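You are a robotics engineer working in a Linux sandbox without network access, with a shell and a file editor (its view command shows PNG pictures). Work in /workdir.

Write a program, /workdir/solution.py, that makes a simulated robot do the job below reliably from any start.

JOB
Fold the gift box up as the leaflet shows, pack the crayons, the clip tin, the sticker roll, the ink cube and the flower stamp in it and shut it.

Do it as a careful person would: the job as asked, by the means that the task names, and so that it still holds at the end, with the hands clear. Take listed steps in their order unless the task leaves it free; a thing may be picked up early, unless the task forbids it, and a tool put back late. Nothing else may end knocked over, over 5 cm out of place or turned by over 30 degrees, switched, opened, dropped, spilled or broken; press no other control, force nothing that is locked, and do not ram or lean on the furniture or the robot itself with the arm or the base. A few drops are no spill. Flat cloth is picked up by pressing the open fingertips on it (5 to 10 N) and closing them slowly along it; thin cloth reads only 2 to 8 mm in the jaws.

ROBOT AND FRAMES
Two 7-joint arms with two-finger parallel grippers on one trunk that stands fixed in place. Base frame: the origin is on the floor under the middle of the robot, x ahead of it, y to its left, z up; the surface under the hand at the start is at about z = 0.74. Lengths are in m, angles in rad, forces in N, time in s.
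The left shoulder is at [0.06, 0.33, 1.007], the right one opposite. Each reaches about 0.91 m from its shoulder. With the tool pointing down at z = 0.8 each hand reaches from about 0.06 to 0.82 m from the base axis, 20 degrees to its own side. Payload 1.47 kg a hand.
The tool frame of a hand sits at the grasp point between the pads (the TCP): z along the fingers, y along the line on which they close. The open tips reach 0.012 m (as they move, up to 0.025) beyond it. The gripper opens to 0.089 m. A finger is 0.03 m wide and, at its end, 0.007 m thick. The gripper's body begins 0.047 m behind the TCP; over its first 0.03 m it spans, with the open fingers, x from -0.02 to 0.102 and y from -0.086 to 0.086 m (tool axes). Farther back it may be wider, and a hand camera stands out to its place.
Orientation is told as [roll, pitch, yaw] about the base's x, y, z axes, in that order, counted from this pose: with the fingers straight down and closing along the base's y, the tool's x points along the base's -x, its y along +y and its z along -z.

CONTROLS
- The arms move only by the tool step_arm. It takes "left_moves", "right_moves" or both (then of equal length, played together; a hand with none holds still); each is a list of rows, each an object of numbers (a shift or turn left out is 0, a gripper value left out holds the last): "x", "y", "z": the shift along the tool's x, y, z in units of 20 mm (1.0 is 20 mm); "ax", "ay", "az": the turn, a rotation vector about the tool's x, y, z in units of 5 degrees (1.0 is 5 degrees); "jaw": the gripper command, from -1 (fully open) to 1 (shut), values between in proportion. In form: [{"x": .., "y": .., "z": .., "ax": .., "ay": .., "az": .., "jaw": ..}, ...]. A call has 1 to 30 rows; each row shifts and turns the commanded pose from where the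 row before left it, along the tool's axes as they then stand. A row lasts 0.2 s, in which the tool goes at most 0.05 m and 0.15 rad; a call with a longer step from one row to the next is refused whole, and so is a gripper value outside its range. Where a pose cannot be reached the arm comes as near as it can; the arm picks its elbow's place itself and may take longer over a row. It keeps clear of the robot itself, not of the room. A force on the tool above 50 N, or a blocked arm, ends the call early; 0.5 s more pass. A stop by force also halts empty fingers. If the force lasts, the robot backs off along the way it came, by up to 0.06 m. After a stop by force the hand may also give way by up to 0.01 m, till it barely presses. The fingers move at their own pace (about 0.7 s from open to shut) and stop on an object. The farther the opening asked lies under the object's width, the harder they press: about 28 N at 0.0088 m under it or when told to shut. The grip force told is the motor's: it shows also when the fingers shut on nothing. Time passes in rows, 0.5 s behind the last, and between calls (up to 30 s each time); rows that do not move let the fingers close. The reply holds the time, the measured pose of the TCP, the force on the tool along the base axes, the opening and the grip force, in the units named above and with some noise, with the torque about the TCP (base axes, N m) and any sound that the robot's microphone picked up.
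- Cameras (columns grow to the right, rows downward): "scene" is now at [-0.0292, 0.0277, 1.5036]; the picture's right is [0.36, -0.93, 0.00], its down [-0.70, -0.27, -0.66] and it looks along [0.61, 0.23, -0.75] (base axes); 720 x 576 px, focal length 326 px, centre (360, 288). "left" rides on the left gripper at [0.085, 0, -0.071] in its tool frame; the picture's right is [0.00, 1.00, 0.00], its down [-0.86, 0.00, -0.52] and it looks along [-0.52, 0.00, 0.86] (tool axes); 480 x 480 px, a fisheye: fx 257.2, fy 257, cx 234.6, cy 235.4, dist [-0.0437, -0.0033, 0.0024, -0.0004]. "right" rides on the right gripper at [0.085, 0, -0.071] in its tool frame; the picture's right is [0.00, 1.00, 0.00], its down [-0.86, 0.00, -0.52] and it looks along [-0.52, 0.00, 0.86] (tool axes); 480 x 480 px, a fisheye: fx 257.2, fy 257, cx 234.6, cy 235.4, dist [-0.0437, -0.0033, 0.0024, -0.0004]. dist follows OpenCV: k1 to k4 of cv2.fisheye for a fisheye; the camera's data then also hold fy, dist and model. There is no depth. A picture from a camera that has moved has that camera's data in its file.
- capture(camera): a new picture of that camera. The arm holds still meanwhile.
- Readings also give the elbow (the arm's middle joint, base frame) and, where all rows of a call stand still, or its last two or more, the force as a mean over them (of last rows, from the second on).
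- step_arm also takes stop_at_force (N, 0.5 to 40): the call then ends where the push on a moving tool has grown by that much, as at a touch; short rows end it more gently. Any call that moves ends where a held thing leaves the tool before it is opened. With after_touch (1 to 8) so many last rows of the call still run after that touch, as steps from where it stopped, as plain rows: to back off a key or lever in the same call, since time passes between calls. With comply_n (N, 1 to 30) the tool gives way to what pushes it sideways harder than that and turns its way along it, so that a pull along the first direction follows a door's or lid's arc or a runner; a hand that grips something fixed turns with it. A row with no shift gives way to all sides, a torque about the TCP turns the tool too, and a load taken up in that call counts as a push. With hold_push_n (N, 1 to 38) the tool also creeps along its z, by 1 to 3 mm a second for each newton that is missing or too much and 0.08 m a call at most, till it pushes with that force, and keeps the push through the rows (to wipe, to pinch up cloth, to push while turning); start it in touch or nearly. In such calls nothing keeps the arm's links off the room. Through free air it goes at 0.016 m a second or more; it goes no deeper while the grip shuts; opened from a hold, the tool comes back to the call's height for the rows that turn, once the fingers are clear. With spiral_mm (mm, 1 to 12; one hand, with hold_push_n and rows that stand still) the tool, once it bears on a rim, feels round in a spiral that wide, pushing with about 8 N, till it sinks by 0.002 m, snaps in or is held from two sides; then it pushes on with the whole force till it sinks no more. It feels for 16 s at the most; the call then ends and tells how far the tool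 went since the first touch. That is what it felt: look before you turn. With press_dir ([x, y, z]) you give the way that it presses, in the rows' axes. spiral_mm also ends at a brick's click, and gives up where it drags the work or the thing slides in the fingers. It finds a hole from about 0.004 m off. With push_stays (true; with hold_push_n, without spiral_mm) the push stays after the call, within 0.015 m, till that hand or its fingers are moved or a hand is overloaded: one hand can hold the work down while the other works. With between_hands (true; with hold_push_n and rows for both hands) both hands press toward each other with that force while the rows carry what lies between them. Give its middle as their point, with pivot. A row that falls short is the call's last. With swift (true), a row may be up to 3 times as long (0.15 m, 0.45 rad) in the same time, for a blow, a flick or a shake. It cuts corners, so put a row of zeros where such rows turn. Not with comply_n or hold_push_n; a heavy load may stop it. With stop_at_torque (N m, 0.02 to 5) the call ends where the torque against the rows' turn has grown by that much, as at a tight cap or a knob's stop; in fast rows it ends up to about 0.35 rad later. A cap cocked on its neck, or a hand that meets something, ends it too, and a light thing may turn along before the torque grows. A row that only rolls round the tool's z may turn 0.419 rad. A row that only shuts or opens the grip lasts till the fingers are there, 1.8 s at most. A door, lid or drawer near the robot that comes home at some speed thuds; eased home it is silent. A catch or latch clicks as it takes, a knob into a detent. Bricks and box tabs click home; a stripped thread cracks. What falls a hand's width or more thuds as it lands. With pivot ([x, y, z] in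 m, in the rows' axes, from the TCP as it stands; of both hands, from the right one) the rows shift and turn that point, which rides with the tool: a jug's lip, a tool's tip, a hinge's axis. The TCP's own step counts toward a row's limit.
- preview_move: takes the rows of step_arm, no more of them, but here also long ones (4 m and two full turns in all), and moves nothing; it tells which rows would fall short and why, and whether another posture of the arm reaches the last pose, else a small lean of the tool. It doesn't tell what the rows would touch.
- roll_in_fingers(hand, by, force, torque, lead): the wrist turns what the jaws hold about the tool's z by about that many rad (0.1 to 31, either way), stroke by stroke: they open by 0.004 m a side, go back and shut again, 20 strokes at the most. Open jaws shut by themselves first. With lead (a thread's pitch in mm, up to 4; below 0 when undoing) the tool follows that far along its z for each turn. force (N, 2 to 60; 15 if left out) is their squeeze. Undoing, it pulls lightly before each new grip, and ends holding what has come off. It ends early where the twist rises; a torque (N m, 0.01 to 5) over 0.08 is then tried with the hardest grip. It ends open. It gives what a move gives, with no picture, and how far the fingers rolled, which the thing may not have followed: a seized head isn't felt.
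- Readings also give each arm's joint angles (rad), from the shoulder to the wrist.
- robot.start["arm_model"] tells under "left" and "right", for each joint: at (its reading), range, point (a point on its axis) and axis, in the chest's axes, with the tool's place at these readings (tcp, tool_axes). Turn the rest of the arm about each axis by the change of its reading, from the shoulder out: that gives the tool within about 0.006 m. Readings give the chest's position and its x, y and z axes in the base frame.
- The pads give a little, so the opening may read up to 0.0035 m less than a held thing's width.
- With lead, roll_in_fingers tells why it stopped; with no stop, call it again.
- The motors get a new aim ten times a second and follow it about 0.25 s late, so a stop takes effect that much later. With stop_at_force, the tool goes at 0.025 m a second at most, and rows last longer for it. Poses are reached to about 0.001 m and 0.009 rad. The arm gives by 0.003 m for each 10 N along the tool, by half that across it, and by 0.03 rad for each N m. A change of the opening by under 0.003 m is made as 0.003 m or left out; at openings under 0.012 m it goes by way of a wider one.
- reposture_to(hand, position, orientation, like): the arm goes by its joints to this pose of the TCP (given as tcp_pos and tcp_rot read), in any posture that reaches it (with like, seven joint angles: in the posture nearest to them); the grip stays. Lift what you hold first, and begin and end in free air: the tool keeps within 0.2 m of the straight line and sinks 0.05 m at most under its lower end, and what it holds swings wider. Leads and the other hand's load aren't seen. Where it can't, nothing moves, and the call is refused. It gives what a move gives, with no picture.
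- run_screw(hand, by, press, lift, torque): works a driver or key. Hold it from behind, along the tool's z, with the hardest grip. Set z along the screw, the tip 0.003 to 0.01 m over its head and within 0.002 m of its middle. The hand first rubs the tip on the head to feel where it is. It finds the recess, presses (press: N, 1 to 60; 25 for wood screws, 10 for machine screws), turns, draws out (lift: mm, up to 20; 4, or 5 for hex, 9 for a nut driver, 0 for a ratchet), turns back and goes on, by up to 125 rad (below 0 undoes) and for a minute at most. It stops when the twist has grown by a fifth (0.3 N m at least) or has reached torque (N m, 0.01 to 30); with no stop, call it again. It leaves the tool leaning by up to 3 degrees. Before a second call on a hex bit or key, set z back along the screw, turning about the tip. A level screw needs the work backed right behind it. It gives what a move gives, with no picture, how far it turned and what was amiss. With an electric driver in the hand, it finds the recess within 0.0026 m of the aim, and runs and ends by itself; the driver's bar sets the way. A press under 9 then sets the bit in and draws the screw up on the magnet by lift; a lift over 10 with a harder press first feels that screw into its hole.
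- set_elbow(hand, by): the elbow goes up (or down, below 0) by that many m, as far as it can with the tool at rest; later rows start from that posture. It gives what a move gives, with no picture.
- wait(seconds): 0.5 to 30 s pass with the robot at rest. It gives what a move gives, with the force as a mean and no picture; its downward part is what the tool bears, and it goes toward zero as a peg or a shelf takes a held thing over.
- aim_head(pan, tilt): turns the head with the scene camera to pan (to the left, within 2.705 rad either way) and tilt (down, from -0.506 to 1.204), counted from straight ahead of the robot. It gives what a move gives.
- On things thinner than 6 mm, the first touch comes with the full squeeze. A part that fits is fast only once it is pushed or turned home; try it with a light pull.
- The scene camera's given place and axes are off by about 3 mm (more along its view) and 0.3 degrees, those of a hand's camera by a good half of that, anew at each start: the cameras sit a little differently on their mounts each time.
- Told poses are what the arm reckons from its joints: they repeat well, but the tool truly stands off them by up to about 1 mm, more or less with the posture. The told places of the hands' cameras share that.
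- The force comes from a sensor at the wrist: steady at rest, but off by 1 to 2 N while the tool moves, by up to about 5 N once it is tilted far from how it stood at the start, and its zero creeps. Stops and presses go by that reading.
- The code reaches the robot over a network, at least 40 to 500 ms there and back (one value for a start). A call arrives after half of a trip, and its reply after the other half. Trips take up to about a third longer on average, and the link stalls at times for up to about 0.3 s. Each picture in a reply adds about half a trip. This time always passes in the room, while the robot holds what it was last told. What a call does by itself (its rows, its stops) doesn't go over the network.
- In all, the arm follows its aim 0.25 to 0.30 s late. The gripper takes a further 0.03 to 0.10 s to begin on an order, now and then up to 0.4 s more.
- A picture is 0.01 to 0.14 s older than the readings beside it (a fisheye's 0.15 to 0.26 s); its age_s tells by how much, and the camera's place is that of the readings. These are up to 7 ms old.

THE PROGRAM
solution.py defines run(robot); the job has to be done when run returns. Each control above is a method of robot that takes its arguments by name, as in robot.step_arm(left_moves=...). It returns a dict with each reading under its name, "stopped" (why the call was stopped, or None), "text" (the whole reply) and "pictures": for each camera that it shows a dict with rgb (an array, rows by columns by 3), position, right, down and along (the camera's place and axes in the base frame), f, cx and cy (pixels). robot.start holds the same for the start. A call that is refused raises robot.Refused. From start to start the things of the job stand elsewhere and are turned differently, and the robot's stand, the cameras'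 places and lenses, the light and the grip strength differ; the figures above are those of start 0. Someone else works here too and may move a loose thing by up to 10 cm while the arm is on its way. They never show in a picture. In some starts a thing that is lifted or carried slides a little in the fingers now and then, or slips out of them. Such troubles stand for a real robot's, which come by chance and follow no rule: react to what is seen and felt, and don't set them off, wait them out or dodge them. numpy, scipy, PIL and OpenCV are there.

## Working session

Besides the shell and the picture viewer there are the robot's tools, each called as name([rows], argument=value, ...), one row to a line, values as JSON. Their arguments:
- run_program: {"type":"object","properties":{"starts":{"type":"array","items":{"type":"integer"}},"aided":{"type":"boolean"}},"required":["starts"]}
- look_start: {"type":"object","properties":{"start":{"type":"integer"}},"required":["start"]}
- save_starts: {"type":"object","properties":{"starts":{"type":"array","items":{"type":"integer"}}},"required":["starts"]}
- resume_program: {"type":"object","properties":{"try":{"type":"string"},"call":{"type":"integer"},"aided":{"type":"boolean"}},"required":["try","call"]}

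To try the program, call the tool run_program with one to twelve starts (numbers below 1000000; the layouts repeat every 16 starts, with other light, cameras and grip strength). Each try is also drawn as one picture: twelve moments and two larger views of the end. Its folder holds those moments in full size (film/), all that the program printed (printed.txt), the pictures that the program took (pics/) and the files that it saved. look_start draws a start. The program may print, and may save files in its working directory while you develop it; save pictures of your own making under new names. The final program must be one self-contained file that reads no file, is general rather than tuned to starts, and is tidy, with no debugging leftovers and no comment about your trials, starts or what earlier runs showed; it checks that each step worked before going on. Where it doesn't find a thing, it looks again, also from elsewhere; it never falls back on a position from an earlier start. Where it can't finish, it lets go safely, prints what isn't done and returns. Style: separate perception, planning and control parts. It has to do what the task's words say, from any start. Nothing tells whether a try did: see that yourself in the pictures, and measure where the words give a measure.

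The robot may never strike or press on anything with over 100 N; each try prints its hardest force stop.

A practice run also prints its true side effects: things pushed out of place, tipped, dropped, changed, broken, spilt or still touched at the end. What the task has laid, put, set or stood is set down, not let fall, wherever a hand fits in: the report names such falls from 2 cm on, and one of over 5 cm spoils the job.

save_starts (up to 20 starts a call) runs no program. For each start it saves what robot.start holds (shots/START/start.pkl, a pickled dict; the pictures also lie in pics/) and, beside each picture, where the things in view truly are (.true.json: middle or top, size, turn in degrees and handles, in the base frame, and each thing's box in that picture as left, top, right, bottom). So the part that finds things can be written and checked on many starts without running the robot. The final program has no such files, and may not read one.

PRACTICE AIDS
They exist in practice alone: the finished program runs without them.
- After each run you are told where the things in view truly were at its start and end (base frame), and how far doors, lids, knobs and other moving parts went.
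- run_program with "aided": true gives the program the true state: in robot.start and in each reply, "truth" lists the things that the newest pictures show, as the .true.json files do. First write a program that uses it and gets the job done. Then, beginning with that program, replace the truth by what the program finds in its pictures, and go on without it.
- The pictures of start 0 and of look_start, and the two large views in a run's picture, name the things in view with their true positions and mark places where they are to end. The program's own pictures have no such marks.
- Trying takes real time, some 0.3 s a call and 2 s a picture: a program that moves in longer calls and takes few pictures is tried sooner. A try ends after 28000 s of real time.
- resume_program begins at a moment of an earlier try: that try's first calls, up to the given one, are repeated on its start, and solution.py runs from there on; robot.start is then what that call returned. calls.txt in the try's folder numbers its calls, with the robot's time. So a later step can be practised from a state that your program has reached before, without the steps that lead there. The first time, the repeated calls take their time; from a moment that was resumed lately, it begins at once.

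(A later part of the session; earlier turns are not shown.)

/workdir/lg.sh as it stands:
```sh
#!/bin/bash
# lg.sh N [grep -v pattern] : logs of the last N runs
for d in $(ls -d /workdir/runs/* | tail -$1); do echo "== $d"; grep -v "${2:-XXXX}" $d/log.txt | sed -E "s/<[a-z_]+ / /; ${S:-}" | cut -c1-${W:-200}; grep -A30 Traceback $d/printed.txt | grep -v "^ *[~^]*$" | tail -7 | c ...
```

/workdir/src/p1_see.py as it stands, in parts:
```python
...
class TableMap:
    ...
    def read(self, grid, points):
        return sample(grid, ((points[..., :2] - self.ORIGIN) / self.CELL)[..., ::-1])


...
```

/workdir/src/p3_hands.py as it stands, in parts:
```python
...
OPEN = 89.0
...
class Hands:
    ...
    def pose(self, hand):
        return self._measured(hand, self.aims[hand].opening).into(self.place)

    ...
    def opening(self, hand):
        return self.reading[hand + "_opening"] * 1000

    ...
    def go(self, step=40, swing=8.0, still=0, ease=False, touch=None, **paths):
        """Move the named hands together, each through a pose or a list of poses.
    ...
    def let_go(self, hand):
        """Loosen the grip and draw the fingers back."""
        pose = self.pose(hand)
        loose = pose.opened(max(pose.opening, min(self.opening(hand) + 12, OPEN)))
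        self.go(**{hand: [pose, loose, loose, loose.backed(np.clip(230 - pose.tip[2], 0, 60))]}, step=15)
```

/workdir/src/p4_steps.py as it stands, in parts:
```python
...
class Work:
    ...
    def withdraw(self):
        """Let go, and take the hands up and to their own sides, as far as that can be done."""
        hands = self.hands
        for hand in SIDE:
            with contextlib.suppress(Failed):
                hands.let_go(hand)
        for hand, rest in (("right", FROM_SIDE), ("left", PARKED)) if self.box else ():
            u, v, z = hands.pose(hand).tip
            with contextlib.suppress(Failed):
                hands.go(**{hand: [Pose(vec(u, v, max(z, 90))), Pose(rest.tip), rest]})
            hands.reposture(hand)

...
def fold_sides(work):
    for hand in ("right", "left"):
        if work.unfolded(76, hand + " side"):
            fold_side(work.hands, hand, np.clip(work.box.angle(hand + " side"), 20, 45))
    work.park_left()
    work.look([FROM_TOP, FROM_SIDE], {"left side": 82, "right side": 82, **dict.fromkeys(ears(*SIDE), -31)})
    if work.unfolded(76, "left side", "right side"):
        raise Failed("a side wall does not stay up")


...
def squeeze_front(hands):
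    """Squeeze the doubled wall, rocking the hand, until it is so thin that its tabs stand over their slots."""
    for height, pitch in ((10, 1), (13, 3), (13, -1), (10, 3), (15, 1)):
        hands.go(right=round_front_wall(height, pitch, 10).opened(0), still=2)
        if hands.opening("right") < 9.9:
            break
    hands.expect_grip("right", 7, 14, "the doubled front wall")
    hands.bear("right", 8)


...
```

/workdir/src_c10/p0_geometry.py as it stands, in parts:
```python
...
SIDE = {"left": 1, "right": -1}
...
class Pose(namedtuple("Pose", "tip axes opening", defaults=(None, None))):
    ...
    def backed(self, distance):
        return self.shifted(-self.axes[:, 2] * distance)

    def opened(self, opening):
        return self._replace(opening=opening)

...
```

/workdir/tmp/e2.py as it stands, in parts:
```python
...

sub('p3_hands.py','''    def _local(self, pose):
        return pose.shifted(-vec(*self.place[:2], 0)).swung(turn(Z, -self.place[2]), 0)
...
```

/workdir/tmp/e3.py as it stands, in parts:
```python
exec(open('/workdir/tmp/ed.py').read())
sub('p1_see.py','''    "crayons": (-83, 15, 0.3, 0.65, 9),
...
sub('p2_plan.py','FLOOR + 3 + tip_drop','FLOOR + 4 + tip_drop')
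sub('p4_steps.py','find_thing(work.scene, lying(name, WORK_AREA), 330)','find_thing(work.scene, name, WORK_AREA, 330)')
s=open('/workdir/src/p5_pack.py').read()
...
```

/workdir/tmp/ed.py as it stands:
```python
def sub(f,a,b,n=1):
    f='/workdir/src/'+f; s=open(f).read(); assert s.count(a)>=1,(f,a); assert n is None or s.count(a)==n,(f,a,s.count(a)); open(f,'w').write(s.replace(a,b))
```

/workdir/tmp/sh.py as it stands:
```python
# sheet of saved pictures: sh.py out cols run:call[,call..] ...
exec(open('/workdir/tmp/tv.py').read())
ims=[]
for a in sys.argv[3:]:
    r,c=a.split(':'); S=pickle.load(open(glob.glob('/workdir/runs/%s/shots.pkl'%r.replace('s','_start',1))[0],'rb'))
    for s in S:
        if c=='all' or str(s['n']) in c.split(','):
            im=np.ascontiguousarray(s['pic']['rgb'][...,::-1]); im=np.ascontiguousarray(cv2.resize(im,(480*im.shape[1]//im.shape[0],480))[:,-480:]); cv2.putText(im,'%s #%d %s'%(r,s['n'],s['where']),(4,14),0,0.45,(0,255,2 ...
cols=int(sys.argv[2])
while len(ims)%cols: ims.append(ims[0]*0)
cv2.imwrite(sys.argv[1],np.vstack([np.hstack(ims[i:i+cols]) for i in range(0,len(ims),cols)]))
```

```bash
cd /workdir; sed -n '/STEP 4/,$p' runs/077_start110/log.txt | sed -E 's/<[a-z_]+ / /' | cut -c1-210
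```

```text
== STEP 4 fold the right ears in from call 81 t=202
#82 hold_left_wall |l 10.4,91.7,70.4 F -0.6,0.1,-0.3 o35.3 | SL=82 SR=82 eLB=90 eLF=84 box -1,1 y0 t0
#83 hold_left_wall |l 10.3,92.0,15.6 F -0.2,-0.1,-0.2 o35.3 | SL=82 SR=82 eLB=90 eLF=84 box -1,1 y0 t0
#84 hold_left_wall |l 10.6,91.9,16.4 F -1.5,-0.3,3.1 o2.8 | SL=90 SR=81 eLB=90 eLF=84 box -1,1 y-0 t0
#85 look |l 10.7,92.0,16.4 F -0.8,-0.5,3.3 o2.8 |r -0.3,-149.8,200.0 F 0.4,0.1,-0.4 o88.8 | SL=90 SR=81 eLB=90 eLF=84 box -1,1 y-0 t0
#87 reposture |l 10.7,92.0,16.4 F -0.9,-0.3,3.4 o2.8 | SL=90 SR=81 eLB=90 eLF=84 box -1,1 y-0 t0
  LOOK fold the right ears in views 1 err [ 1.4 -1.3  0. ] sup 0.93 0.3s
#88 crimp_ear |r -73.8,-147.5,8.7 F 0.3,0.2,-0.5 o0.0 | SL=90 SR=81 eLB=90 eLF=84 eRB=-25 eRF=-25 box -1,1 y-0 t0
#89 crimp_ear |l 10.6,92.6,16.3 F -0.9,0.8,5.7 o3.1 |r -45.9,-84.6,11.4 F -0.5,0.1,-0.9 o16.8 | SL=90 SR=88 eLB=90 eLF=84 eRF=161 box -0,1 y1 t0
#90 crimp_ear |l 10.3,92.1,16.3 F -0.6,0.6,2.9 o2.8 |r -92.9,-91.9,72.6 F 0.1,-0.2,-0.6 o44.0 | SL=90 SR=80 eLB=90 eLF=84 eRF=84 box -1,1 y-0 t0
#91 crimp_ear |l 10.3,92.2,16.4 F -1.7,-0.3,3.3 o2.8 |r 74.1,-148.0,8.3 F 0.4,0.0,-0.3 o0.0 | SL=90 SR=80 eLB=90 eLF=84 eRB=-25 box -1,1 y-0 t0
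#92 crimp_ear |l 10.0,92.0,16.3 F -2.6,-0.2,2.7 o3.1 |r 46.1,-86.4,11.7 F 0.9,0.1,-0.4 o13.7 | SL=90 SR=88 eLB=90 eLF=84 eRB=164 eRF=84 box -2,1 y-1 t0
#93 crimp_ear |r 92.1,-91.1,73.1 F 0.0,0.0,-0.9 o44.0 | SL=90 SR=80 eLB=90 eLF=84 eRB=86 box -1,1 y-0 t0
#94 fold_right_ears |l 10.3,92.2,16.2 F -1.2,0.2,2.8 o2.8 |r 92.5,-91.6,103.3 F 0.5,-0.2,-0.9 o44.0 | SL=90 SR=80 eLB=90 eLF=84 eRB=86 box -1,1 y-0 t0
#95 look |l 10.2,92.2,16.2 F -1.3,-0.3,3.1 o2.8 |r -50.3,-120.8,180.5 F 0.0,0.0,-0.7 o88.8 | SL=90 eLB=90 eLF=84 eRB=86 eRF=84 box -2,1 y-0 t0
#97 look |r -0.4,-150.9,199.9 F 0.0,0.0,-0.6 o88.8 | SL=90 eLB=90 eLF=84 eRB=86 eRF=84 box -2,1 y-0 t0
#99 reposture | SL=90 eLB=90 eLF=84 eRB=86 eRF=84 box -2,1 y-0 t0
  LOOK fold the right ears in views 2 err [ 1.4 -1.1  0.1] sup 0.96 SR 81/80(0.9) eRF 84/84(0.9) eRB 87/86(0.9) 0.7s
== STEP 5 fold and latch the front wall from call 99 t=246
#100 move_box |l 5.6,89.6,16.3 F 0.8,-0.2,1.8 o2.8 | SL=90 eLB=90 eLF=84 eRB=86 eRF=84 box -4,-2 y1 t0
#101 raise_front |l 10.4,91.8,16.2 F -0.9,-0.1,3.5 o2.8 |r 17.1,-115.9,174.8 F 0.0,0.0,-0.4 o12.0 | SL=90 SR=80 eLB=90 eLF=84 eRB=86 box -1,1 y0 t0
#102 raise_front |l 10.4,91.8,16.2 F -0.9,-0.2,3.3 o2.8 |r 20.4,-110.0,170.5 F 0.0,0.1,-0.5 o0.0 | SL=90 SR=80 eLB=90 eLF=84 eRB=86 box -1,1 y0 t0
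#103 reposture |l 10.4,91.8,16.2 F -0.5,-0.3,3.2 o2.8 | SL=90 SR=80 eLB=90 eLF=84 eRB=86 box -1,1 y0 t0
#104 raise_front |l 15.3,92.2,29.1 F -1.2,-0.2,2.0 o2.8 |r -178.9,6.8,72.7 F 0.0,-0.1,-0.9 o0.0 | B=10 SL=90 eLB=90 eLF=84 eRF=84 box 0,1 y-0 t12
#105 raise_front |r -157.1,6.7,26.9 F -2.2,-0.4,-1.0 o0.0 | B=10 F=3 SL=90 eLB=90 eLF=84 eRF=84 box 2,1 y0 t11
#106 raise_front |l 10.7,91.3,16.3 F 0.1,-0.6,5.8 o3.1 |r -73.9,3.7,84.7 F -2.4,-0.1,-0.8 o0.0 | F=91 I=7 SL=90 SR=80 T=8 eLB=90 eLF=90 eRF=91 box 0,0 y1 t0
#107 roll_over |l 11.5,91.2,16.4 F 2.5,-0.8,3.4 o3.1 |r -56.4,0.5,61.5 F 0.0,0.0,4.3 o35.3 | F=91 I=13 SL=90 SR=83 T=63 eLB=90 eLF=97 eRF=99 box 2,0 y1 t0
#108 roll_over |l 12.4,92.5,16.3 F 4.7,1.1,2.6 o3.1 |r -55.9,3.7,17.3 F -2.9,1.3,7.3 o31.1 | F=91 I=45 SL=90 SR=90 T=98 eLB=90 eLF=93 eRF=93 box 2,2 y1 t0
#109 roll_over |l 11.7,91.7,16.0 F 1.6,-0.3,5.5 o3.1 |r -59.0,2.2,15.4 F -1.8,2.0,3.0 o31.1 | F=91 I=54 SL=90 SR=90 T=98 eLB=90 eLF=92 eRF=92 box 2,1 y1 t0
#110 roll_over |l 10.9,91.3,16.3 F 0.6,-0.6,4.8 o3.1 |r -62.7,2.2,16.5 F 0.1,2.0,3.1 o22.7 | F=90 I=64 SL=90 SR=90 T=93 eLB=90 eLF=90 eRF=90 box -0,0 y0 t0
#111 squeeze_front |l 10.7,91.0,16.3 F 0.2,-1.2,5.1 o3.1 |r -64.1,2.3,16.5 F 0.9,2.7,1.7 o21.3 | F=89 I=70 SL=90 SR=89 T=90 eLB=90 eLF=90 eRF=90 box -1,-0 y0 t0
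#112 squeeze_front |l 10.3,90.1,16.6 F -1.1,-2.7,6.6 o3.1 |r -64.5,1.6,17.4 F 1.8,3.9,-1.1 o21.3 | F=90 I=73 SL=90 SR=89 T=87 eLB=90 eLF=90 eRF=90 box -1,-1 y0 t0
#113 squeeze_front |l 10.3,90.1,16.3 F -0.7,-2.5,6.0 o3.1 |r -65.9,1.1,17.2 F -1.0,2.6,1.1 o18.5 | F=88 I=80 SL=90 SR=89 T=84 eLB=90 eLF=90 eRF=90 box -1,-1 y0 t0
#114 squeeze_front |l 10.4,90.1,16.3 F -0.3,-2.5,5.2 o3.1 |r -65.1,1.4,17.7 F -1.5,2.0,5.1 o18.5 | F=91 I=86 SL=89 SR=88 T=78 eLB=90 eLF=91 eRF=91 box -1,-1 y0 t0
#115 squeeze_front |l 10.4,89.9,16.4 F -0.6,-2.7,6.0 o3.1 |r -66.3,0.8,18.2 F -0.6,3.4,-1.3 o16.8 | F=90 I=91 SL=89 SR=88 T=76 eLB=90 eLF=90 eRF=90 box -1,-1 y0 t0
== TROUBLE fold and latch the front wall Failed('the right hand has not got hold of the doubled front wall')
#116 let_go |l 10.8,91.0,76.1 F -0.8,-0.4,-0.3 o14.8 | F=89 I=94 SL=88 SR=88 T=75 eLB=90 eLF=90 eRB=86 eRF=90 box 0,-3 y-1 t0
#117 let_go |r -64.6,-14.1,77.1 F 0.3,0.3,-1.2 o28.3 | B=2 F=86 I=70 SL=88 SR=88 T=72 eLB=90 eLF=89 eRF=89 box -9,-18 y2 t12
#118 withdraw<<module> |r 0.5,-149.9,200.4 F 0.1,0.2,-0.5 o70.8 | F=52 I=52 SL=84 SR=82 T=54 eLB=89 eLF=84 eRB=86 eRF=85 box 73,-158 y3 t8
#119 withdraw<<module> |r -0.0,-149.6,199.5 F 0.2,0.2,-0.4 o88.8 | F=52 I=52 SL=84 SR=82 T=54 eLB=89 eLF=84 eRB=86 eRF=85 box 73,-158 y3 t8
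#120 reposture | F=52 I=52 SL=84 SR=82 T=54 eLB=89 eLF=84 eRB=86 eRF=85 box 73,-158 y3 t8
#121 withdraw<<module> |l -18.9,229.8,150.4 F -1.2,-0.3,-0.8 o14.8 | F=52 I=52 SL=84 SR=82 T=54 eLB=89 eLF=84 eRB=86 eRF=85 box 73,-158 y3 t8
#122 reposture | F=52 I=52 SL=84 SR=82 T=54 eLB=89 eLF=84 eRB=86 eRF=85 box 73,-158 y3 t8
== END calls 122 t=311
```

View /workdir/runs/077_start110/film.png

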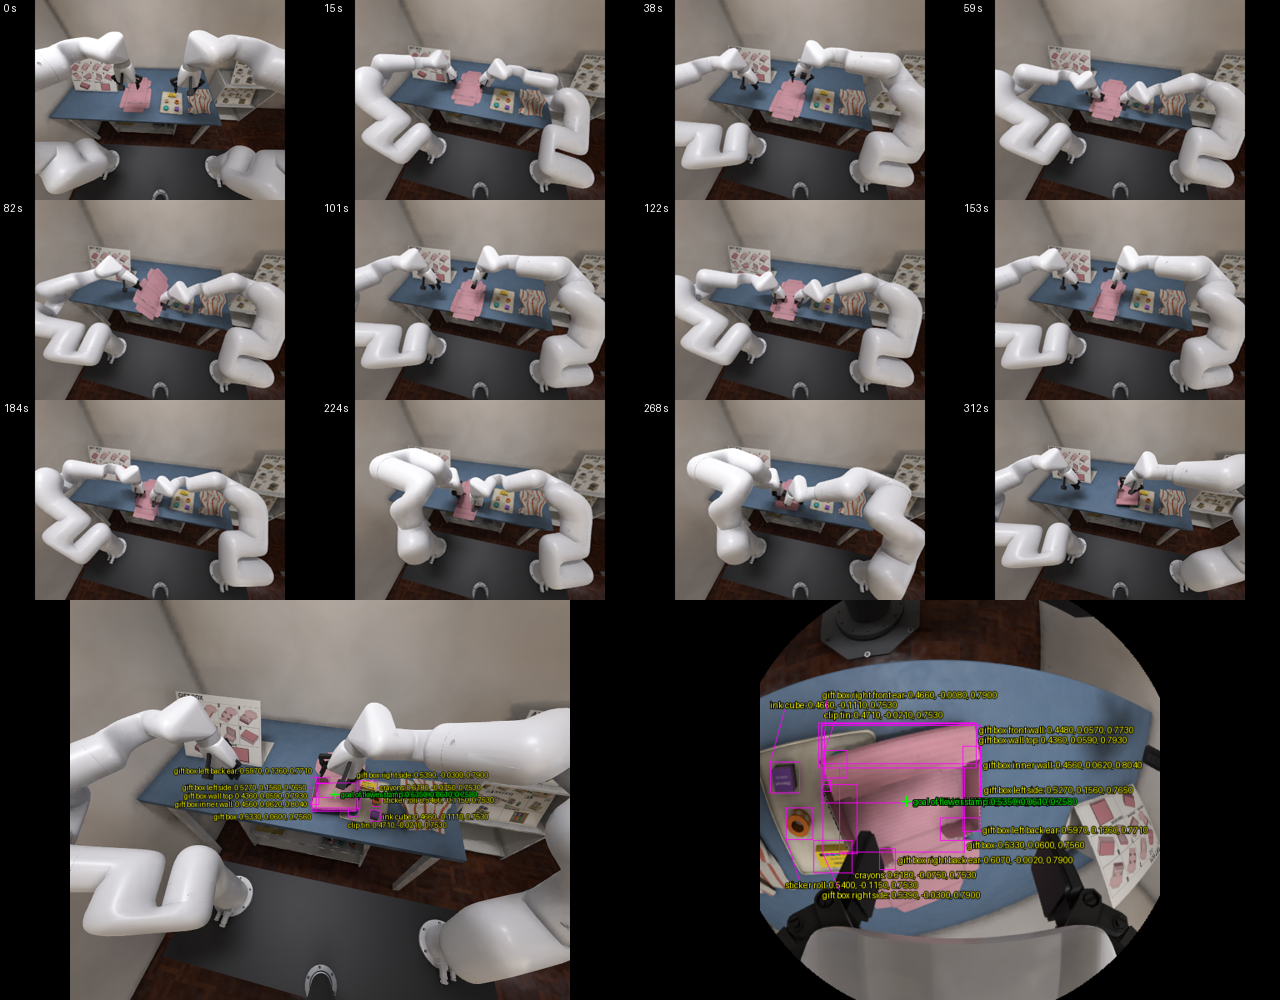

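```bash
cd /workdir; for d in runs/069* runs/073* runs/077*; do echo "$(basename $d) $(grep -h 'roll_over<\|squeeze_front<' $d/log.txt | tail -n +2 | sed -E 's/.*\|r ([-0-9.]+),([-0-9.]+),([-0-9.]+) F ([-0-9.]+),([-0-9.]+),([-0-9.]+) o([0-9.]+) .*I=([0-9]+).*T=([0-9]+).*/o\7 I\8 T\9;/' | cut -c1-24 | tr '\n' ' ') $(grep -h 'LOOK fold the right' $d/log.txt | tail -1 | sed -E 's/.*err (.*) sup.*/\1/')"; done
```

```text
069_start71 o29.9 I51 T97; o30.7 I56 T98; o16.4 I98 T72; o9.1 I110 T70;  [0.5 0.7 0.3]
069_start82 o42.8 I17 T86; o34.4 I60 T96; o19.6 I61 T96; o18.7 I64 T94; o18.7 I67 T92; o17.3 I75 T88; o17.3 I79 T84; o16.4 I81 T83;  [ 0.6  2.5 -0.2]
069_start83 o28.4 I51 T98; o28.1 I52 T98; o30.2 I57 T98; o16.6 I98 T72; o9.4 I110 T70;  [-1.3  0.6  0.2]
069_start89 o31.2 I44 T98; o31.7 I52 T98; o21.1 I72 T88; o19.6 I77 T85; o19.6 I80 T82; o16.1 I90 T78; o16.1 I94 T74; o13.6 I101 T71; o9.2 I110 T70;  [ 0.2 -0.3  0.1]
069_start94 o31.1 I45 T98; o31.1 I54 T98; o16.5 I96 T73; o9.5 I110 T70;  [ 0.7 -0.7  0.2]
069_start95 o31.2 I44 T98; o31.2 I53 T98; o18.5 I86 T79; o15.5 I96 T73; o13.5 I104 T69; o9.5 I108 T72;  [ 1.2 -0.2 -0.1]
073_start100 o30.8 I50 T97; o31.2 I56 T98; o17.6 I93 T74; o9.6 I110 T70;  [ 4.9 -1.9  0.1]
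073_start101 o30.5 I48 T98; o30.8 I56 T98; o15.1 I101 T71; o9.5 I110 T70;  [ 0.5  0.1 -0.1]
073_start102 o29.6 I49 T98; o29.6 I49 T98; o35.2 I58 T93; o15.6 I103 T75; o9.2 I104 T77;  [ 1.3 -1.2 -0. ]
073_start103 o30.0 I49 T98; o30.0 I56 T98; o14.8 I100 T71; o9.7 I111 T69;  [-0.3 -2.2  0. ]
073_start104 o30.4 I47 T98; o29.3 I49 T98; o30.0 I56 T98; o16.3 I96 T73; o9.6 I111 T69;  [ 0.6 -0.7  0.2]
073_start106 o30.5 I49 T97; o30.8 I55 T98; o17.6 I92 T75; o9.2 I110 T70;  [-0.4 -2.1  0. ]
073_start107 o29.9 I48 T98; o30.8 I55 T98; o15.6 I98 T72; o9.2 I110 T70;  [ 0.2 -0.1 -0.1]
073_start108 o29.6 I50 T98; o31.3 I56 T98; o9.5 I110 T70; o9.2 I102 T78;  [ 0.4 -1.4  0.1]
073_start96 o30.4 I47 T98; o30.4 I54 T98; o17.6 I90 T76; o9.7 I110 T70;  [ 1.4  1.2 -0.4]
073_start97 o30.7 I45 T98; o30.7 I54 T98; o17.9 I87 T78; o12.8 I104 T69; o11.2 I108 T69; o9.3 I110 T70;  [ 1.5  0.8 -0.1]
077_start109 o29.9 I48 T98; o30.4 I55 T98; o16.8 I95 T74; o9.6 I110 T70;  [-0.3 -0.8  0.1]
077_start110 o31.1 I45 T98; o31.1 I54 T98; o22.7 I64 T93; o21.3 I70 T90; o21.3 I73 T87; o18.5 I80 T84; o18.5 I86 T78; o16.8 I91 T76;  [ 1.4 -1.1  0.1]
077_start111 o29.5 I47 T98; o29.5 I55 T98; o15.1 I98 T72; o9.7 I110 T70;  [0.3 1.  0.1]
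077_start112 o30.0 I48 T97; o30.0 I50 T98; o30.0 I56 T98; o16.1 I98 T72; o9.6 I110 T70;  [-1.1 -1.4  0.3]
077_start113 o29.5 I48 T98; o29.3 I50 T98; o33.3 I60 T94; o14.5 I103 T70; o9.2 I111 T69;  [ 0.5 -0.4  0.5]
077_start114 o28.8 I50 T97; o28.8 I50 T98; o34.0 I57 T94; o17.2 I95 T74; o9.6 I110 T70;  [ 0.4  0.4 -0.1]
077_start115 o30.4 I47 T97; o29.6 I49 T98; o29.9 I56 T98; o18.0 I91 T76; o9.5 I109 T71;  [ 0.  -0.4 -0.1]
077_start116 o30.4 I48 T98; o30.4 I55 T98; o16.3 I96 T73; o9.3 I110 T70;  [-0.7 -0.1  0.2]
077_start117 o29.9 I50 T98; o29.5 I50 T98; o31.7 I56 T98; o14.8 I102 T70; o9.7 I111 T69;  [ 1.1  0.2 -0.2]
077_start118 o28.8 I50 T98; o31.2 I55 T98; o18.4 I89 T77; o9.2 I110 T71;  [-0.4 -0.3 -0.1]
077_start119 o30.8 I48 T98; o31.2 I55 T98; o18.8 I89 T77; o9.2 I109 T71;  [ 1.1  0.2 -0. ]
077_start121 o30.9 I45 T98; o30.3 I48 T98; o30.0 I49 T98; o30.0 I56 T98; o15.3 I100 T72; o9.3 I111 T69;  [ 0.5 -1.2  0.1]
```

```bash
cd /workdir; sed -n '/STEP 10/,$p' runs/077_start121/log.txt | sed -E 's/<[a-z_]+ / /; s/ +/ /g' | grep -v "look_round\|reposture\|LOOK\|withdraw\|let_go\| look " | cut -c1-150 | head -120
```

```text
== STEP 10 pack the ink cube from call 232 t=511
 TRI [[0.4], [0.4]] ink cube [ 158.7 -199.4 12.9] mis 0.48 err [-0.4 -0.3 -0.1] yaw 1 tilt 0/0 0.0s
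 PLAN [ 158.7 -199.4 9.4] [ 0. -0. 21.6] 52 [-29. -5. 8.9] [ 0. -0. 0.] 40 0.0s
#238 reach_for |r 158.4,-199.3,74.5 F -1.0,-0.2,0.2 o52.5 | -1,1 y-0 t0
 OVER -0.3
#240 reach_for |r 158.1,-199.5,37.4 F -0.9,0.3,-0.3 o52.5 | -1,1 y-0 t0
#241 reach_for |r 158.5,-199.6,9.5 F -1.1,0.3,0.1 o52.5 | -1,1 y-0 t0
 OVER -0.2
#243 carry |r 158.6,-199.6,10.2 F -0.9,0.3,-0.4 o33.9 | -1,1 y-0 t0
 HELD [-0. 0. -3.] tilt 1
#244 carry |r -29.2,-4.7,57.7 F -1.4,-0.5,-0.4 o33.9 | -1,1 y-0 t0
 HELD [-0. 0. -4.] tilt 1
 HELD [-1. 0. -4.] tilt 1
#246 carry |r -29.4,-4.7,34.7 F -1.3,-0.3,-0.3 o33.9 | -1,1 y-0 t0
 HELD [-0. 0. -4.] tilt 1
#247 carry |r -28.9,-4.4,8.6 F -0.9,0.3,0.4 o33.9 | -1,1 y-0 t0
 !! stopped in row 2 (right hand): the force on the tool changed by as much as was asked; the commanded pose now lies on the row's line, as far along 
#248 set_down |r -29.1,-4.4,95.0 F -1.6,0.0,-0.5 o40.5 | -1,1 y-0 t0
 TRI [[0.4], [0.4]] ink cube [-28.4 -4. 13. ] mis 0.42 err [0.4 0.2 1. ] yaw 0 tilt 0/0 0.0s
== STEP 11 pack the flower stamp from call 253 t=550
 TRI [[0.4, 4.3], [0.4]] flower stamp [ 132.3 -313.8 13.5] mis 0.40 err [ 0. -0.4 -0.5] yaw 1 tilt 0/0 0.0s
 PLAN [ 132.3 -313.8 9.5] [ 0. -0. -54.8] 50 [-29. -54. 8.8] [ 0. -0. 0.] 38 0.0s
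#259 reach_for |r 131.8,-313.9,74.0 F -0.8,-0.2,0.2 o49.5 | -0,1 y-0 t0
 OVER 0.0
#261 reach_for |r 132.5,-313.8,37.9 F -0.7,-0.1,0.4 o49.5 | -0,1 y-0 t0
#262 reach_for |r 132.0,-313.9,9.6 F -0.6,-0.1,0.1 o49.5 | -0,1 y-0 t0
 OVER -0.0
#264 carry |r 131.8,-313.9,9.7 F -0.7,0.1,0.1 o32.1 | -0,1 y-0 t0
 HELD [ -1. -18. 38.] tilt 90
#265 carry |r -29.5,-53.7,57.3 F -1.0,0.1,-0.3 o23.1 | -0,1 y-0 t0
 !! stopped in row 18 (right hand): the held thing left the tool; the commanded pose is now the measured one
#266 set_down |r -29.1,-54.0,94.5 F -0.6,0.1,-0.3 o38.1 | -0,1 y-0 t0
== TROUBLE pack the flower stamp Failed('stopped in row 18 (right hand): the held thing left the tool; the commanded pose is now the measured one')
#273 look<<module> |r 44.9,-51.5,195.1 F -0.8,-0.0,0.2 o88.8 | -0,1 y-0 t0
#275 look<<module> |r -0.1,-150.0,200.5 F -1.0,0.2,-0.4 o88.8 | -0,1 y-0 t0
== STEP 11 pack the flower stamp from call 277 t=595
 TRI [[4.0, 4.4], [4.0]] none 0.0s
 TRI [[4.0, 4.4], [4.0], [3.2, 2.7]] flower stamp [-29.4 -78.4 22.9] mis 1.22 err [-0.5 -5.9 3.9] yaw -1 tilt 64/90 0.7s
 PLAN [-28.8 -75.9 23.7] [32. -0.2 -4.3] 50 [-29.2 -51.8 19.9] [ 0. -0. 0.] 38 0.0s
#285 reach_for |r -29.1,-75.6,89.2 F -0.8,0.3,0.2 o51.3 | -0,1 y-0 t0
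 OVER 0.5
#287 reach_for |r -28.7,-75.7,51.3 F -1.1,0.4,0.2 o51.3 | -0,1 y-0 t0
#288 reach_for |r -29.3,-75.7,23.6 F -0.9,0.4,-0.2 o51.3 | -0,1 y-0 t0
 OVER 0.8
 MOVED clip tin [446. 298. 12. 45. 0.] [452. 298. 12. 43. 0.]
 MOVED sticker roll [394. 329. 12. 119. 0.] [403. 333. 13. 115. 0.]
 MOVED ink cube [393. 274. 12. 87. 0.] [398. 277. 13. 84. 0.]
 MOVED flower stamp [390. 206. 19. 177. 90.] [389. 202. 20. 173. 89.]
#290 carry |r -28.5,-76.2,23.6 F -1.2,0.3,-1.8 o28.8 | 6,2 y-4 t0
 MOVED crayons [446. 236. 12. 84. 0.] [444. 265. 42. 88. 13.]
 MOVED clip tin [452. 298. 12. 43. 0.] [448. 366. 19. 43. 13.]
 MOVED sticker roll [403. 333. 13. 115. 0.] [394. 358. 23. 120. 13.]
 MOVED ink cube [398. 277. 13. 84. 0.] [393. 305. 35. 88. 13.]
 HELD [ 1. -1. 9.] tilt 101
#291 carry |r -29.0,-51.5,69.1 F -0.3,-0.2,-0.3 o24.0 | -1,23 y-0 t13
 MOVED crayons [444. 265. 42. 88. 13.] [445. 264. 12. 87. 0.]
 MOVED clip tin [448. 366. 19. 43. 13.] [448. 367. 12. 45. 0.]
 MOVED sticker roll [394. 358. 23. 120. 13.] [394. 357. 12. 121. 0.]
 MOVED ink cube [393. 305. 35. 88. 13.] [394. 305. 12. 89. 0.]
 MOVED flower stamp [389. 226. 60. 177. 101.] [ 387. 226. 19. -178. 90.]
#292 set_down |r -29.3,-51.5,95.0 F -0.6,0.5,0.1 o38.1 | 1,23 y2 t0
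== TROUBLE pack the flower stamp Failed('the right hand has not got hold of the flower stamp')
#299 look<<module> |r 45.2,-52.4,194.7 F -0.9,0.5,0.1 o88.8 | 1,23 y2 t0
#301 look<<module> |r 0.1,-149.5,199.4 F -0.8,0.1,0.3 o88.8 | 1,23 y1 t0
== STEP 11 pack the flower stamp from call 303 t=651
 TRI [[3.6, 5.8], [3.5]] none 0.0s
 TRI [[3.6, 5.8], [3.5], [2.4, 4.7]] flower stamp [-36.9 -78.2 21.6] mis 0.68 err [-2.2 -4.1 2.6] yaw 1 tilt 88/90 0.8s
 PLAN [-38.6 -75.1 30.4] [ 43.6 3.7 -13.9] 50 [-31.6 -46.4 28.5] [ 0. -0. 0.] 38 0.0s
#311 reach_for |r -38.8,-75.0,95.1 F -1.0,0.2,-0.1 o50.1 | -1,1 y0 t0
 OVER 1.0
#313 reach_for |r -39.1,-75.3,58.9 F -1.3,-0.6,2.0 o50.1 | -1,1 y-0 t0
#314 reach_for |r -39.3,-75.5,29.9 F -0.9,0.5,0.1 o50.1 | -0,3 y-1 t0
 OVER 3.0
 MOVED crayons [445. 266. 12. 87. 0.] [448. 273. 12. 86. 0.]
 MOVED clip tin [449. 368. 12. 45. 0.] [454. 375. 12. 44. 0.]
 MOVED sticker roll [395. 359. 12. 121. 0.] [399. 367. 12. 119. 0.]
 MOVED ink cube [395. 307. 12. 88. 0.] [398. 315. 12. 87. 0.]
 MOVED flower stamp [ 387. 228. 19. -179. 90.] [389. 237. 19. 180. 90.]
#316 carry |r -38.8,-75.0,30.5 F -1.1,0.5,0.1 o22.8 | 3,11 y-2 t0
#317 set_down |r -39.0,-75.1,94.4 F -1.1,0.1,0.2 o37.5 | 3,11 y-2 t0
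== TROUBLE pack the flower stamp Failed('the right hand has not got hold of the flower stamp')
#324 look<<module> |r 44.5,-51.4,194.8 F -1.3,0.2,-0.2 o88.5 | 3,11 y-2 t0
#326 look<<module> |r 0.1,-149.7,200.4 F -0.9,0.2,0.1 o88.5 | 3,11 y-2 t0
== STEP 11 pack the flower stamp from call 328 t=701
 TRI [[4.7], [4.4]] none 0.0s
 TRI [[4.7], [4.4], [0.8, 4.7]] flower stamp [-37. -66.3 22.5] mis 0.66 err [-1.8 7.6 3.5] yaw 2 tilt 72/90 0.7s
 PLAN [-37.7 -66.6 19.5] [ 1.8 -6.8 15. ] 50 [-29. -54. 21.4] [ 0. -7. 0.] 38 0.2s
#336 reach_for |r -38.2,-66.7,84.8 F -1.2,0.0,0.0 o50.7 | -1,0 y0 t0
 OVER 1.0
#338 reach_for |r -38.0,-67.1,47.9 F -0.7,0.2,0.1 o50.7 | -1,0 y0 t0
#339 reach_for |r -37.5,-66.6,44.4 F -0.3,-1.2,2.1 o49.2 | -1,1 y-0 t0
 !! stopped in row 1 (right hand): the force on the tool changed by as much as was asked; the commanded pose now lies on the row's line, as far along 
 OVER 1.1
#341 reach_for |r -38.0,-67.3,109.2 F -0.7,0.1,0.4 o48.9 | -1,1 y0 t0
 TRI [[3.2], [3.5]] none 0.0s
 TRI [[3.2], [3.5], [5.2]] flower stamp [-37.9 -77.3 21.7] mis 0.63 err [-2.6 -3.1 2.7] yaw 3 tilt 88/90 0.7s
 PLAN [-38.3 -75.2 30.4] [ 43.5 5. -12.4] 50 [-31.6 -46.4 28.4] [ 0. -0. 0.] 38 0.0s
#349 reach_for |r -38.9,-75.1,95.9 F -1.3,0.0,0.1 o51.6 | -0,0 y-0 t0
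 OVER 1.2
#351 reach_for |r -38.9,-75.4,58.6 F -1.3,0.3,0.3 o51.6 | -0,1 y-0 t0
#352 reach_for |r -39.0,-74.6,31.2 F -1.7,0.0,0.0 o51.6 | -0,1 y-0 t0
 OVER 2.3
 MOVED crayons [448. 274. 12. 85. 0.] [451. 283. 12. 83. 0.]
 MOVED clip tin [455. 377. 12. 43. 0.] [461. 385. 12. 42. 0.]
 MOVED sticker roll [400. 369. 12. 119. 0.] [406. 379. 12. 117. 0.]
 MOVED ink cube [399. 317. 12. 87. 0.] [403. 327. 12. 85. 0.]
 MOVED flower stamp [389. 238. 19. 179. 90.] [392. 249. 19. 177. 90.]
#354 carry |r -38.3,-75.3,30.5 F -1.2,0.2,0.0 o22.8 | 3,10 y-2 t0
#355 set_down |r -39.0,-75.3,95.7 F -1.0,0.1,0.2 o37.5 | 3,10 y-2 t0
== TROUBLE pack the flower stamp Failed('the right hand has not got hold of the flower stamp')
#362 look<<module> |r 45.1,-51.6,194.4 F -1.2,0.2,-0.2 o88.5 | 3,10 y-2 t0
#364 look<<module> |r -0.4,-150.1,200.1 F -0.8,-0.1,-0.2 o88.5 | 3,10 y-2 t0
== STEP 11 pack the flower stamp from call 366 t=779
 TRI [[4.6], [4.5]] none 0.0s
 TRI [[4.6], [4.5], [4.6]] flower stamp [-37.3 -66.4 22.9] mis 0.70 err [-3.6 7. 3.9] yaw 4 tilt 79/90 0.6s
 PLAN [-37.9 -66. 20.8] [ 5.1 -13. 21.3] 50 [-29. -54. 22.7] [ 0. -14. 0.] 38 0.2s
#374 reach_for |r -38.2,-65.8,85.5 F -0.8,0.2,0.1 o49.5 | -0,2 y0 t0
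 OVER 3.4
#376 reach_for |r -37.9,-65.7,48.5 F -0.9,0.0,0.2 o49.5 | -0,2 y0 t0
#377 reach_for |r -37.8,-65.7,45.2 F -1.6,-0.7,0.8 o49.5 | -0,2 y0 t0
```

```bash
cd /workdir; python3 tmp/sh.py tmp/s.png 3 077s121:279,281,283,289,332,334
```

```text
(no output)
```

View /workdir/tmp/s.png

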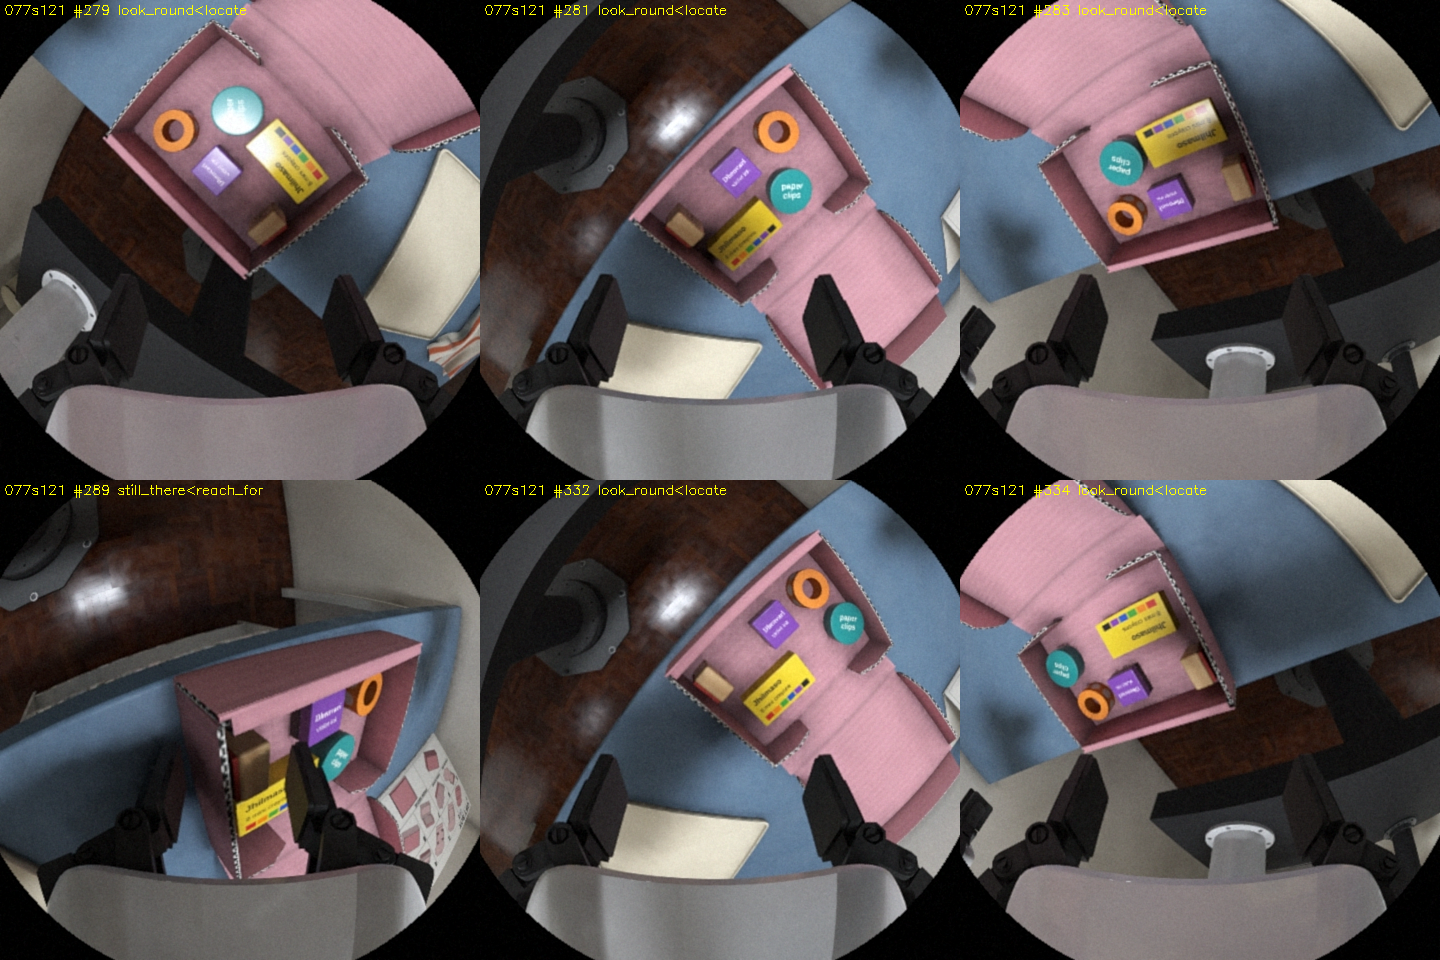

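```bash
cd /workdir; cat > tmp/e1.py <<'EOF'
exec(open('/workdir/tmp/ed.py').read())
sub('p4_steps.py','for height, pitch in ((10, 1), (13, 3), (13, -1), (10, 3), (15, 1)):','for height, pitch in [(10, 1)] + [(13, 4), (13, -2)] * 8:')
sub('p4_steps.py','''        for hand in SIDE:
            with contextlib.suppress(Failed):
                hands.let_go(hand)''','''        for hand in ("right", "left"):
            with contextlib.suppress(Failed):
                hands.let_go(hand)''')
sub('p3_hands.py','''        loose = pose.opened(max(pose.opening, min(self.opening(hand) + 12, OPEN)))
        self.go(**{hand: [pose, loose, loose, loose.backed(''','''        loose = pose.opened(max(pose.opening, min(self.opening(hand) + 32, OPEN)))
        self.go(**{hand: [pose, loose, loose, loose, loose.backed(''')
EOF
python3 tmp/e1.py; ./build.sh 0 6 '077_start110'; awk 'length>120{print FILENAME": "FNR": "$0}' src/p[0-6]*.py
```

```text
(no output)
```

resume_program(try="077_start110", call=99, aided=true)

```text
start 110: the program ran to its end; ended at 327 s after 35 calls; force stops 0; side effects: none; picture: runs/078_start110/film.png
truly, at the start (base frame, m): gift box middle [0.588, 0.259, 0.741], turned -89.0 degrees; crayons middle [0.618, -0.075, 0.753], turned -98.0 degrees; gift box inside top [0.589, 0.259, 0.743], turned -89.0 degrees; clip tin middle [0.471, -0.021, 0.753], turned -84.0 degrees; sticker roll middle [0.54, -0.115, 0.753], turned -94.0 degrees; ink cube middle [0.466, -0.111, 0.753], turned -100.0 degrees; flower stamp middle [0.546, -0.025, 0.754], turned -86.0 degrees; gift box inner wall middle [0.445, 0.256, 0.741], turned to 0.0 degrees (shut 90.0, open 0.0); gift box wall top middle [0.469, 0.257, 0.741], turned to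 -0.0 degrees (shut 90.0, open 0.0); gift box front wall middle [0.494, 0.257, 0.741], turned to -0.0 degrees (shut 90.0, open 0.0); gift box right front ear middle [0.494, 0.144, 0.741], turned to -0.0 degrees (shut 90.0, open 0.0); gift box left front ear middle [0.49, 0.37, 0.741], turned to -0.0 degrees (shut 90.0, open 0.0); gift box right side middle [0.589, 0.145, 0.741], turned to 0.0 degrees (shut 90.0, open 0.0); cream goods tray middle [0.543, -0.07, 0.745], turned -94.0 degrees; gift box left side middle [0.586, 0.372, 0.741], turned to 0.0 degrees (shut 90.0, open 0.0); gift box back wall middle [0.681, 0.26, 0.741], turned to -0.0 degrees (shut 90.0, open 0.0)
truly, at the end (base frame, m): gift box middle [0.46, 0.217, 0.742], turned -90.0 degrees; crayons middle [0.618, -0.075, 0.753], turned -98.0 degrees; gift box inside top [0.462, 0.217, 0.743], turned -90.0 degrees; clip tin middle [0.471, -0.021, 0.753], turned -84.0 degrees; sticker roll middle [0.54, -0.115, 0.753], turned -94.0 degrees; ink cube middle [0.466, -0.111, 0.753], turned -100.0 degrees; flower stamp middle [0.546, -0.025, 0.754], turned -86.0 degrees; gift box right back ear middle [0.53, 0.149, 0.763], turned to 86.0 degrees (shut 90.0, open 0.0); gift box right side middle [0.46, 0.125, 0.763], turned to 88.8 degrees (shut 90.0, open 0.0); gift box wall top middle [0.392, 0.217, 0.785], turned to 85.4 degrees (shut 90.0, open 0.0); gift box left side middle [0.461, 0.308, 0.763], turned to 89.6 degrees (shut 90.0, open 0.0); gift box right front ear middle [0.391, 0.152, 0.764], turned to 89.5 degrees (shut 90.0, open 0.0); gift box back wall middle [0.553, 0.216, 0.742], turned to -0.1 degrees (shut 90.0, open 0.0); gift box inner wall middle [0.395, 0.217, 0.764], turned to 93.6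 degrees (shut 90.0, open 0.0); gift box left back ear middle [0.529, 0.284, 0.763], turned to 89.5 degrees (shut 90.0, open 0.0); gift box front wall middle [0.388, 0.217, 0.763], turned to 89.3 degrees (shut 90.0, open 0.0)
truly, parts that move: gift box inner wall turns from 90 (shut) to 0 (open) degrees: 0 at the start, 0 to 109.8 on the way, 93.6 at the end; gift box wall top turns from 90 (shut) to 0 (open) degrees: -0 at the start, -0 to 98.1 on the way, 85.4 at the end; gift box front wall turns from 90 (shut) to 0 (open) degrees: -0 at the start, -0 to 90.8 on the way, 89.3 at the end; gift box right front ear turns from 90 (shut) to 0 (open) degrees: -0 at the start, -51.7 to 160.6 on the way, 89.5 at the end; gift box left front ear turns from 90 (shut) to 0 (open) degrees: -0 at the start, -72.8 to 159.7 on the way, 89.5 at the end; gift box right side turns from 90 (shut) to 0 (open) degrees: 0 at the start, -0.1 to 153.1 on the way, 88.8 at the end; gift box left side turns from 90 (shut) to 0 (open) degrees: 0 at the start, -0.1 to 159.2 on the way, 89.6 at the end; gift box back wall turns from 90 (shut) to 0 (open) degrees: -0 at the start, -0.2 to 11.1 on the way, -0.1 at the end
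```

```bash
cd /workdir; W=170 ./lg.sh 1 | sed -n '/#110/,$p' | sed -E 's/eLB.*box/box/'
```

```text
#110 roll_over |l 11.2,91.3,16.1 F 0.3,-1.2,4.7 o3.1 |r -60.0,1.3,15.3 F -0.1,0.9,3.0 o31.9 | F=91 I=54 SL=90 SR=90 T=98 box 1,0 y1 t0
#111 roll_over |l 10.6,91.4,16.1 F 0.3,-0.8,3.5 o2.8 |r -63.9,2.4,16.5 F 1.0,1.6,3.5 o21.3 | F=90 I=73 SL=90 SR=89 T=87 box -1,0 y0 t0
#112 squeeze_front |l 10.4,91.1,16.0 F -2.4,-1.7,8.0 o2.8 |r -65.5,2.5,16.4 F 1.3,3.2,1.6 o19.6 | F=89 I=77 SL=90 SR=89 T=85 box -1,0 y-0 t0
#113 squeeze_front |l 10.1,90.7,16.5 F -1.5,-1.8,6.0 o2.8 |r -65.7,2.1,17.7 F 2.2,3.0,-0.6 o19.9 | F=91 I=81 SL=90 SR=89 T=81 box -2,-0 y0 t0
#114 squeeze_front |l 10.3,90.6,16.0 F -0.8,-1.8,4.6 o2.8 |r -66.8,1.8,17.5 F -0.5,2.8,1.0 o16.8 | F=88 I=88 SL=90 SR=88 T=79 box -1,-0 y-0 t0
#115 squeeze_front |l 10.3,90.4,16.3 F -1.2,-2.2,5.0 o2.8 |r -66.6,1.4,18.2 F 1.3,3.6,0.9 o16.8 | F=91 I=93 SL=90 SR=88 T=74 box -1,-1 y-0 t0
#116 squeeze_front |l 10.8,91.1,16.1 F 0.5,-1.3,4.1 o3.1 |r -68.3,1.6,18.8 F -2.7,1.0,3.5 o12.3 | F=89 I=104 SL=90 SR=88 T=70 box -1,0 y0 t0
#117 squeeze_front |l 10.8,91.0,16.1 F 0.3,-1.8,4.1 o3.1 |r -68.4,1.6,18.6 F -0.2,2.9,1.1 o12.0 | F=91 I=108 SL=90 SR=88 T=69 box -1,-0 y0 t0
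#118 squeeze_front |l 11.0,91.1,16.2 F 0.6,-1.2,3.3 o3.1 |r -68.9,1.4,18.2 F -1.6,3.2,0.6 o9.5 | F=90 I=110 SL=90 SR=88 T=70 box -0,0 y0 t0
#119 bear |l 11.1,91.0,16.3 F 1.0,-1.6,3.7 o3.1 |r -68.8,1.3,18.1 F -2.6,1.2,11.2 o9.5 | F=90 I=110 SL=90 SR=88 T=70 box 0,-0 y0 t0
#120 latch_front |l -67.1,73.2,78.8 F -1.2,0.0,-0.7 o0.0 |r -68.3,1.1,18.0 F -2.1,1.0,10.7 o9.2 | F=90 I=108 SL=90 SR=88 T=72 box 1,-1 y0 t1
#121 press |l -66.7,58.9,50.2 F -1.2,0.2,0.2 o0.0 |r -68.0,1.0,17.8 F -2.0,1.6,10.5 o9.2 | F=90 I=108 SL=90 SR=88 T=72 box 1,-1 y-0 t2
#122 press |l -66.8,58.6,48.6 F -1.7,0.3,9.9 o0.0 |r -67.9,0.8,17.6 F -1.2,1.9,8.9 o9.5 | F=90 I=106 SL=90 SR=88 T=74 box 1,-1 y-0 t2
#123 latch_front |l -66.5,58.7,47.9 F -0.4,-0.4,7.9 o0.0 |r -68.3,0.5,13.3 F 0.3,0.1,-0.6 o13.7 | F=89 I=97 SL=90 SR=89 T=82 box 0,-1 y-0 t0
    !! heard: click, click
#124 bear |l -66.3,58.8,47.2 F -1.3,-2.4,15.9 o0.0 | F=89 I=95 SL=90 SR=89 T=84 box 0,-1 y-0 t0
#125 latch_front |l -66.4,58.8,47.3 F -1.8,-1.9,16.7 o0.0 |r -67.5,-15.2,76.6 F 0.0,0.3,-0.7 o29.7 | F=89 I=94 SL=90 SR=89 T=85 box 0,-1 y-0 t
#126 lift |l -66.2,99.1,106.9 F -2.0,-0.4,-0.9 o0.0 | F=89 I=94 SL=90 SR=89 T=85 box 0,-1 y-0 t0
#127 fold_front |l -24.8,215.2,145.0 F -1.5,-0.1,-0.6 o0.0 |r -9.7,-133.1,185.3 F 0.2,-0.2,-0.4 o80.4 | F=89 I=94 SL=90 SR=89 T=85 box 0,-1 y-
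#128 fold_front |l -18.6,230.1,150.2 F -1.2,0.0,-0.6 o0.0 |r -1.5,-149.1,200.2 F 0.1,0.4,-0.5 o88.5 | F=89 I=94 SL=90 SR=89 T=85 box 0,-1 y-0 
#129 reposture | F=89 I=94 SL=90 SR=89 T=85 box 0,-1 y-0 t0
#130 look |r -1.5,-149.1,200.2 F 0.0,0.4,-0.5 o88.5 | F=89 I=94 SL=90 SR=89 T=85 box 0,-1 y-0 t0
#132 look |r 44.2,-51.1,194.8 F 0.3,-0.1,-0.4 o88.5 | F=89 I=94 SL=90 SR=89 T=85 box 0,-1 y-0 t0
#134 reposture | F=89 I=94 SL=90 SR=89 T=85 box 0,-1 y-0 t0
  LOOK fold and latch the front wall views 2 err [ 0.7 -0.8  0.1] sup 0.95 F 88/89(1.0) 0.7s
== STEP 6 fold back wall, wings and tuck from call 134 t=327
== END calls 134 t=327
```

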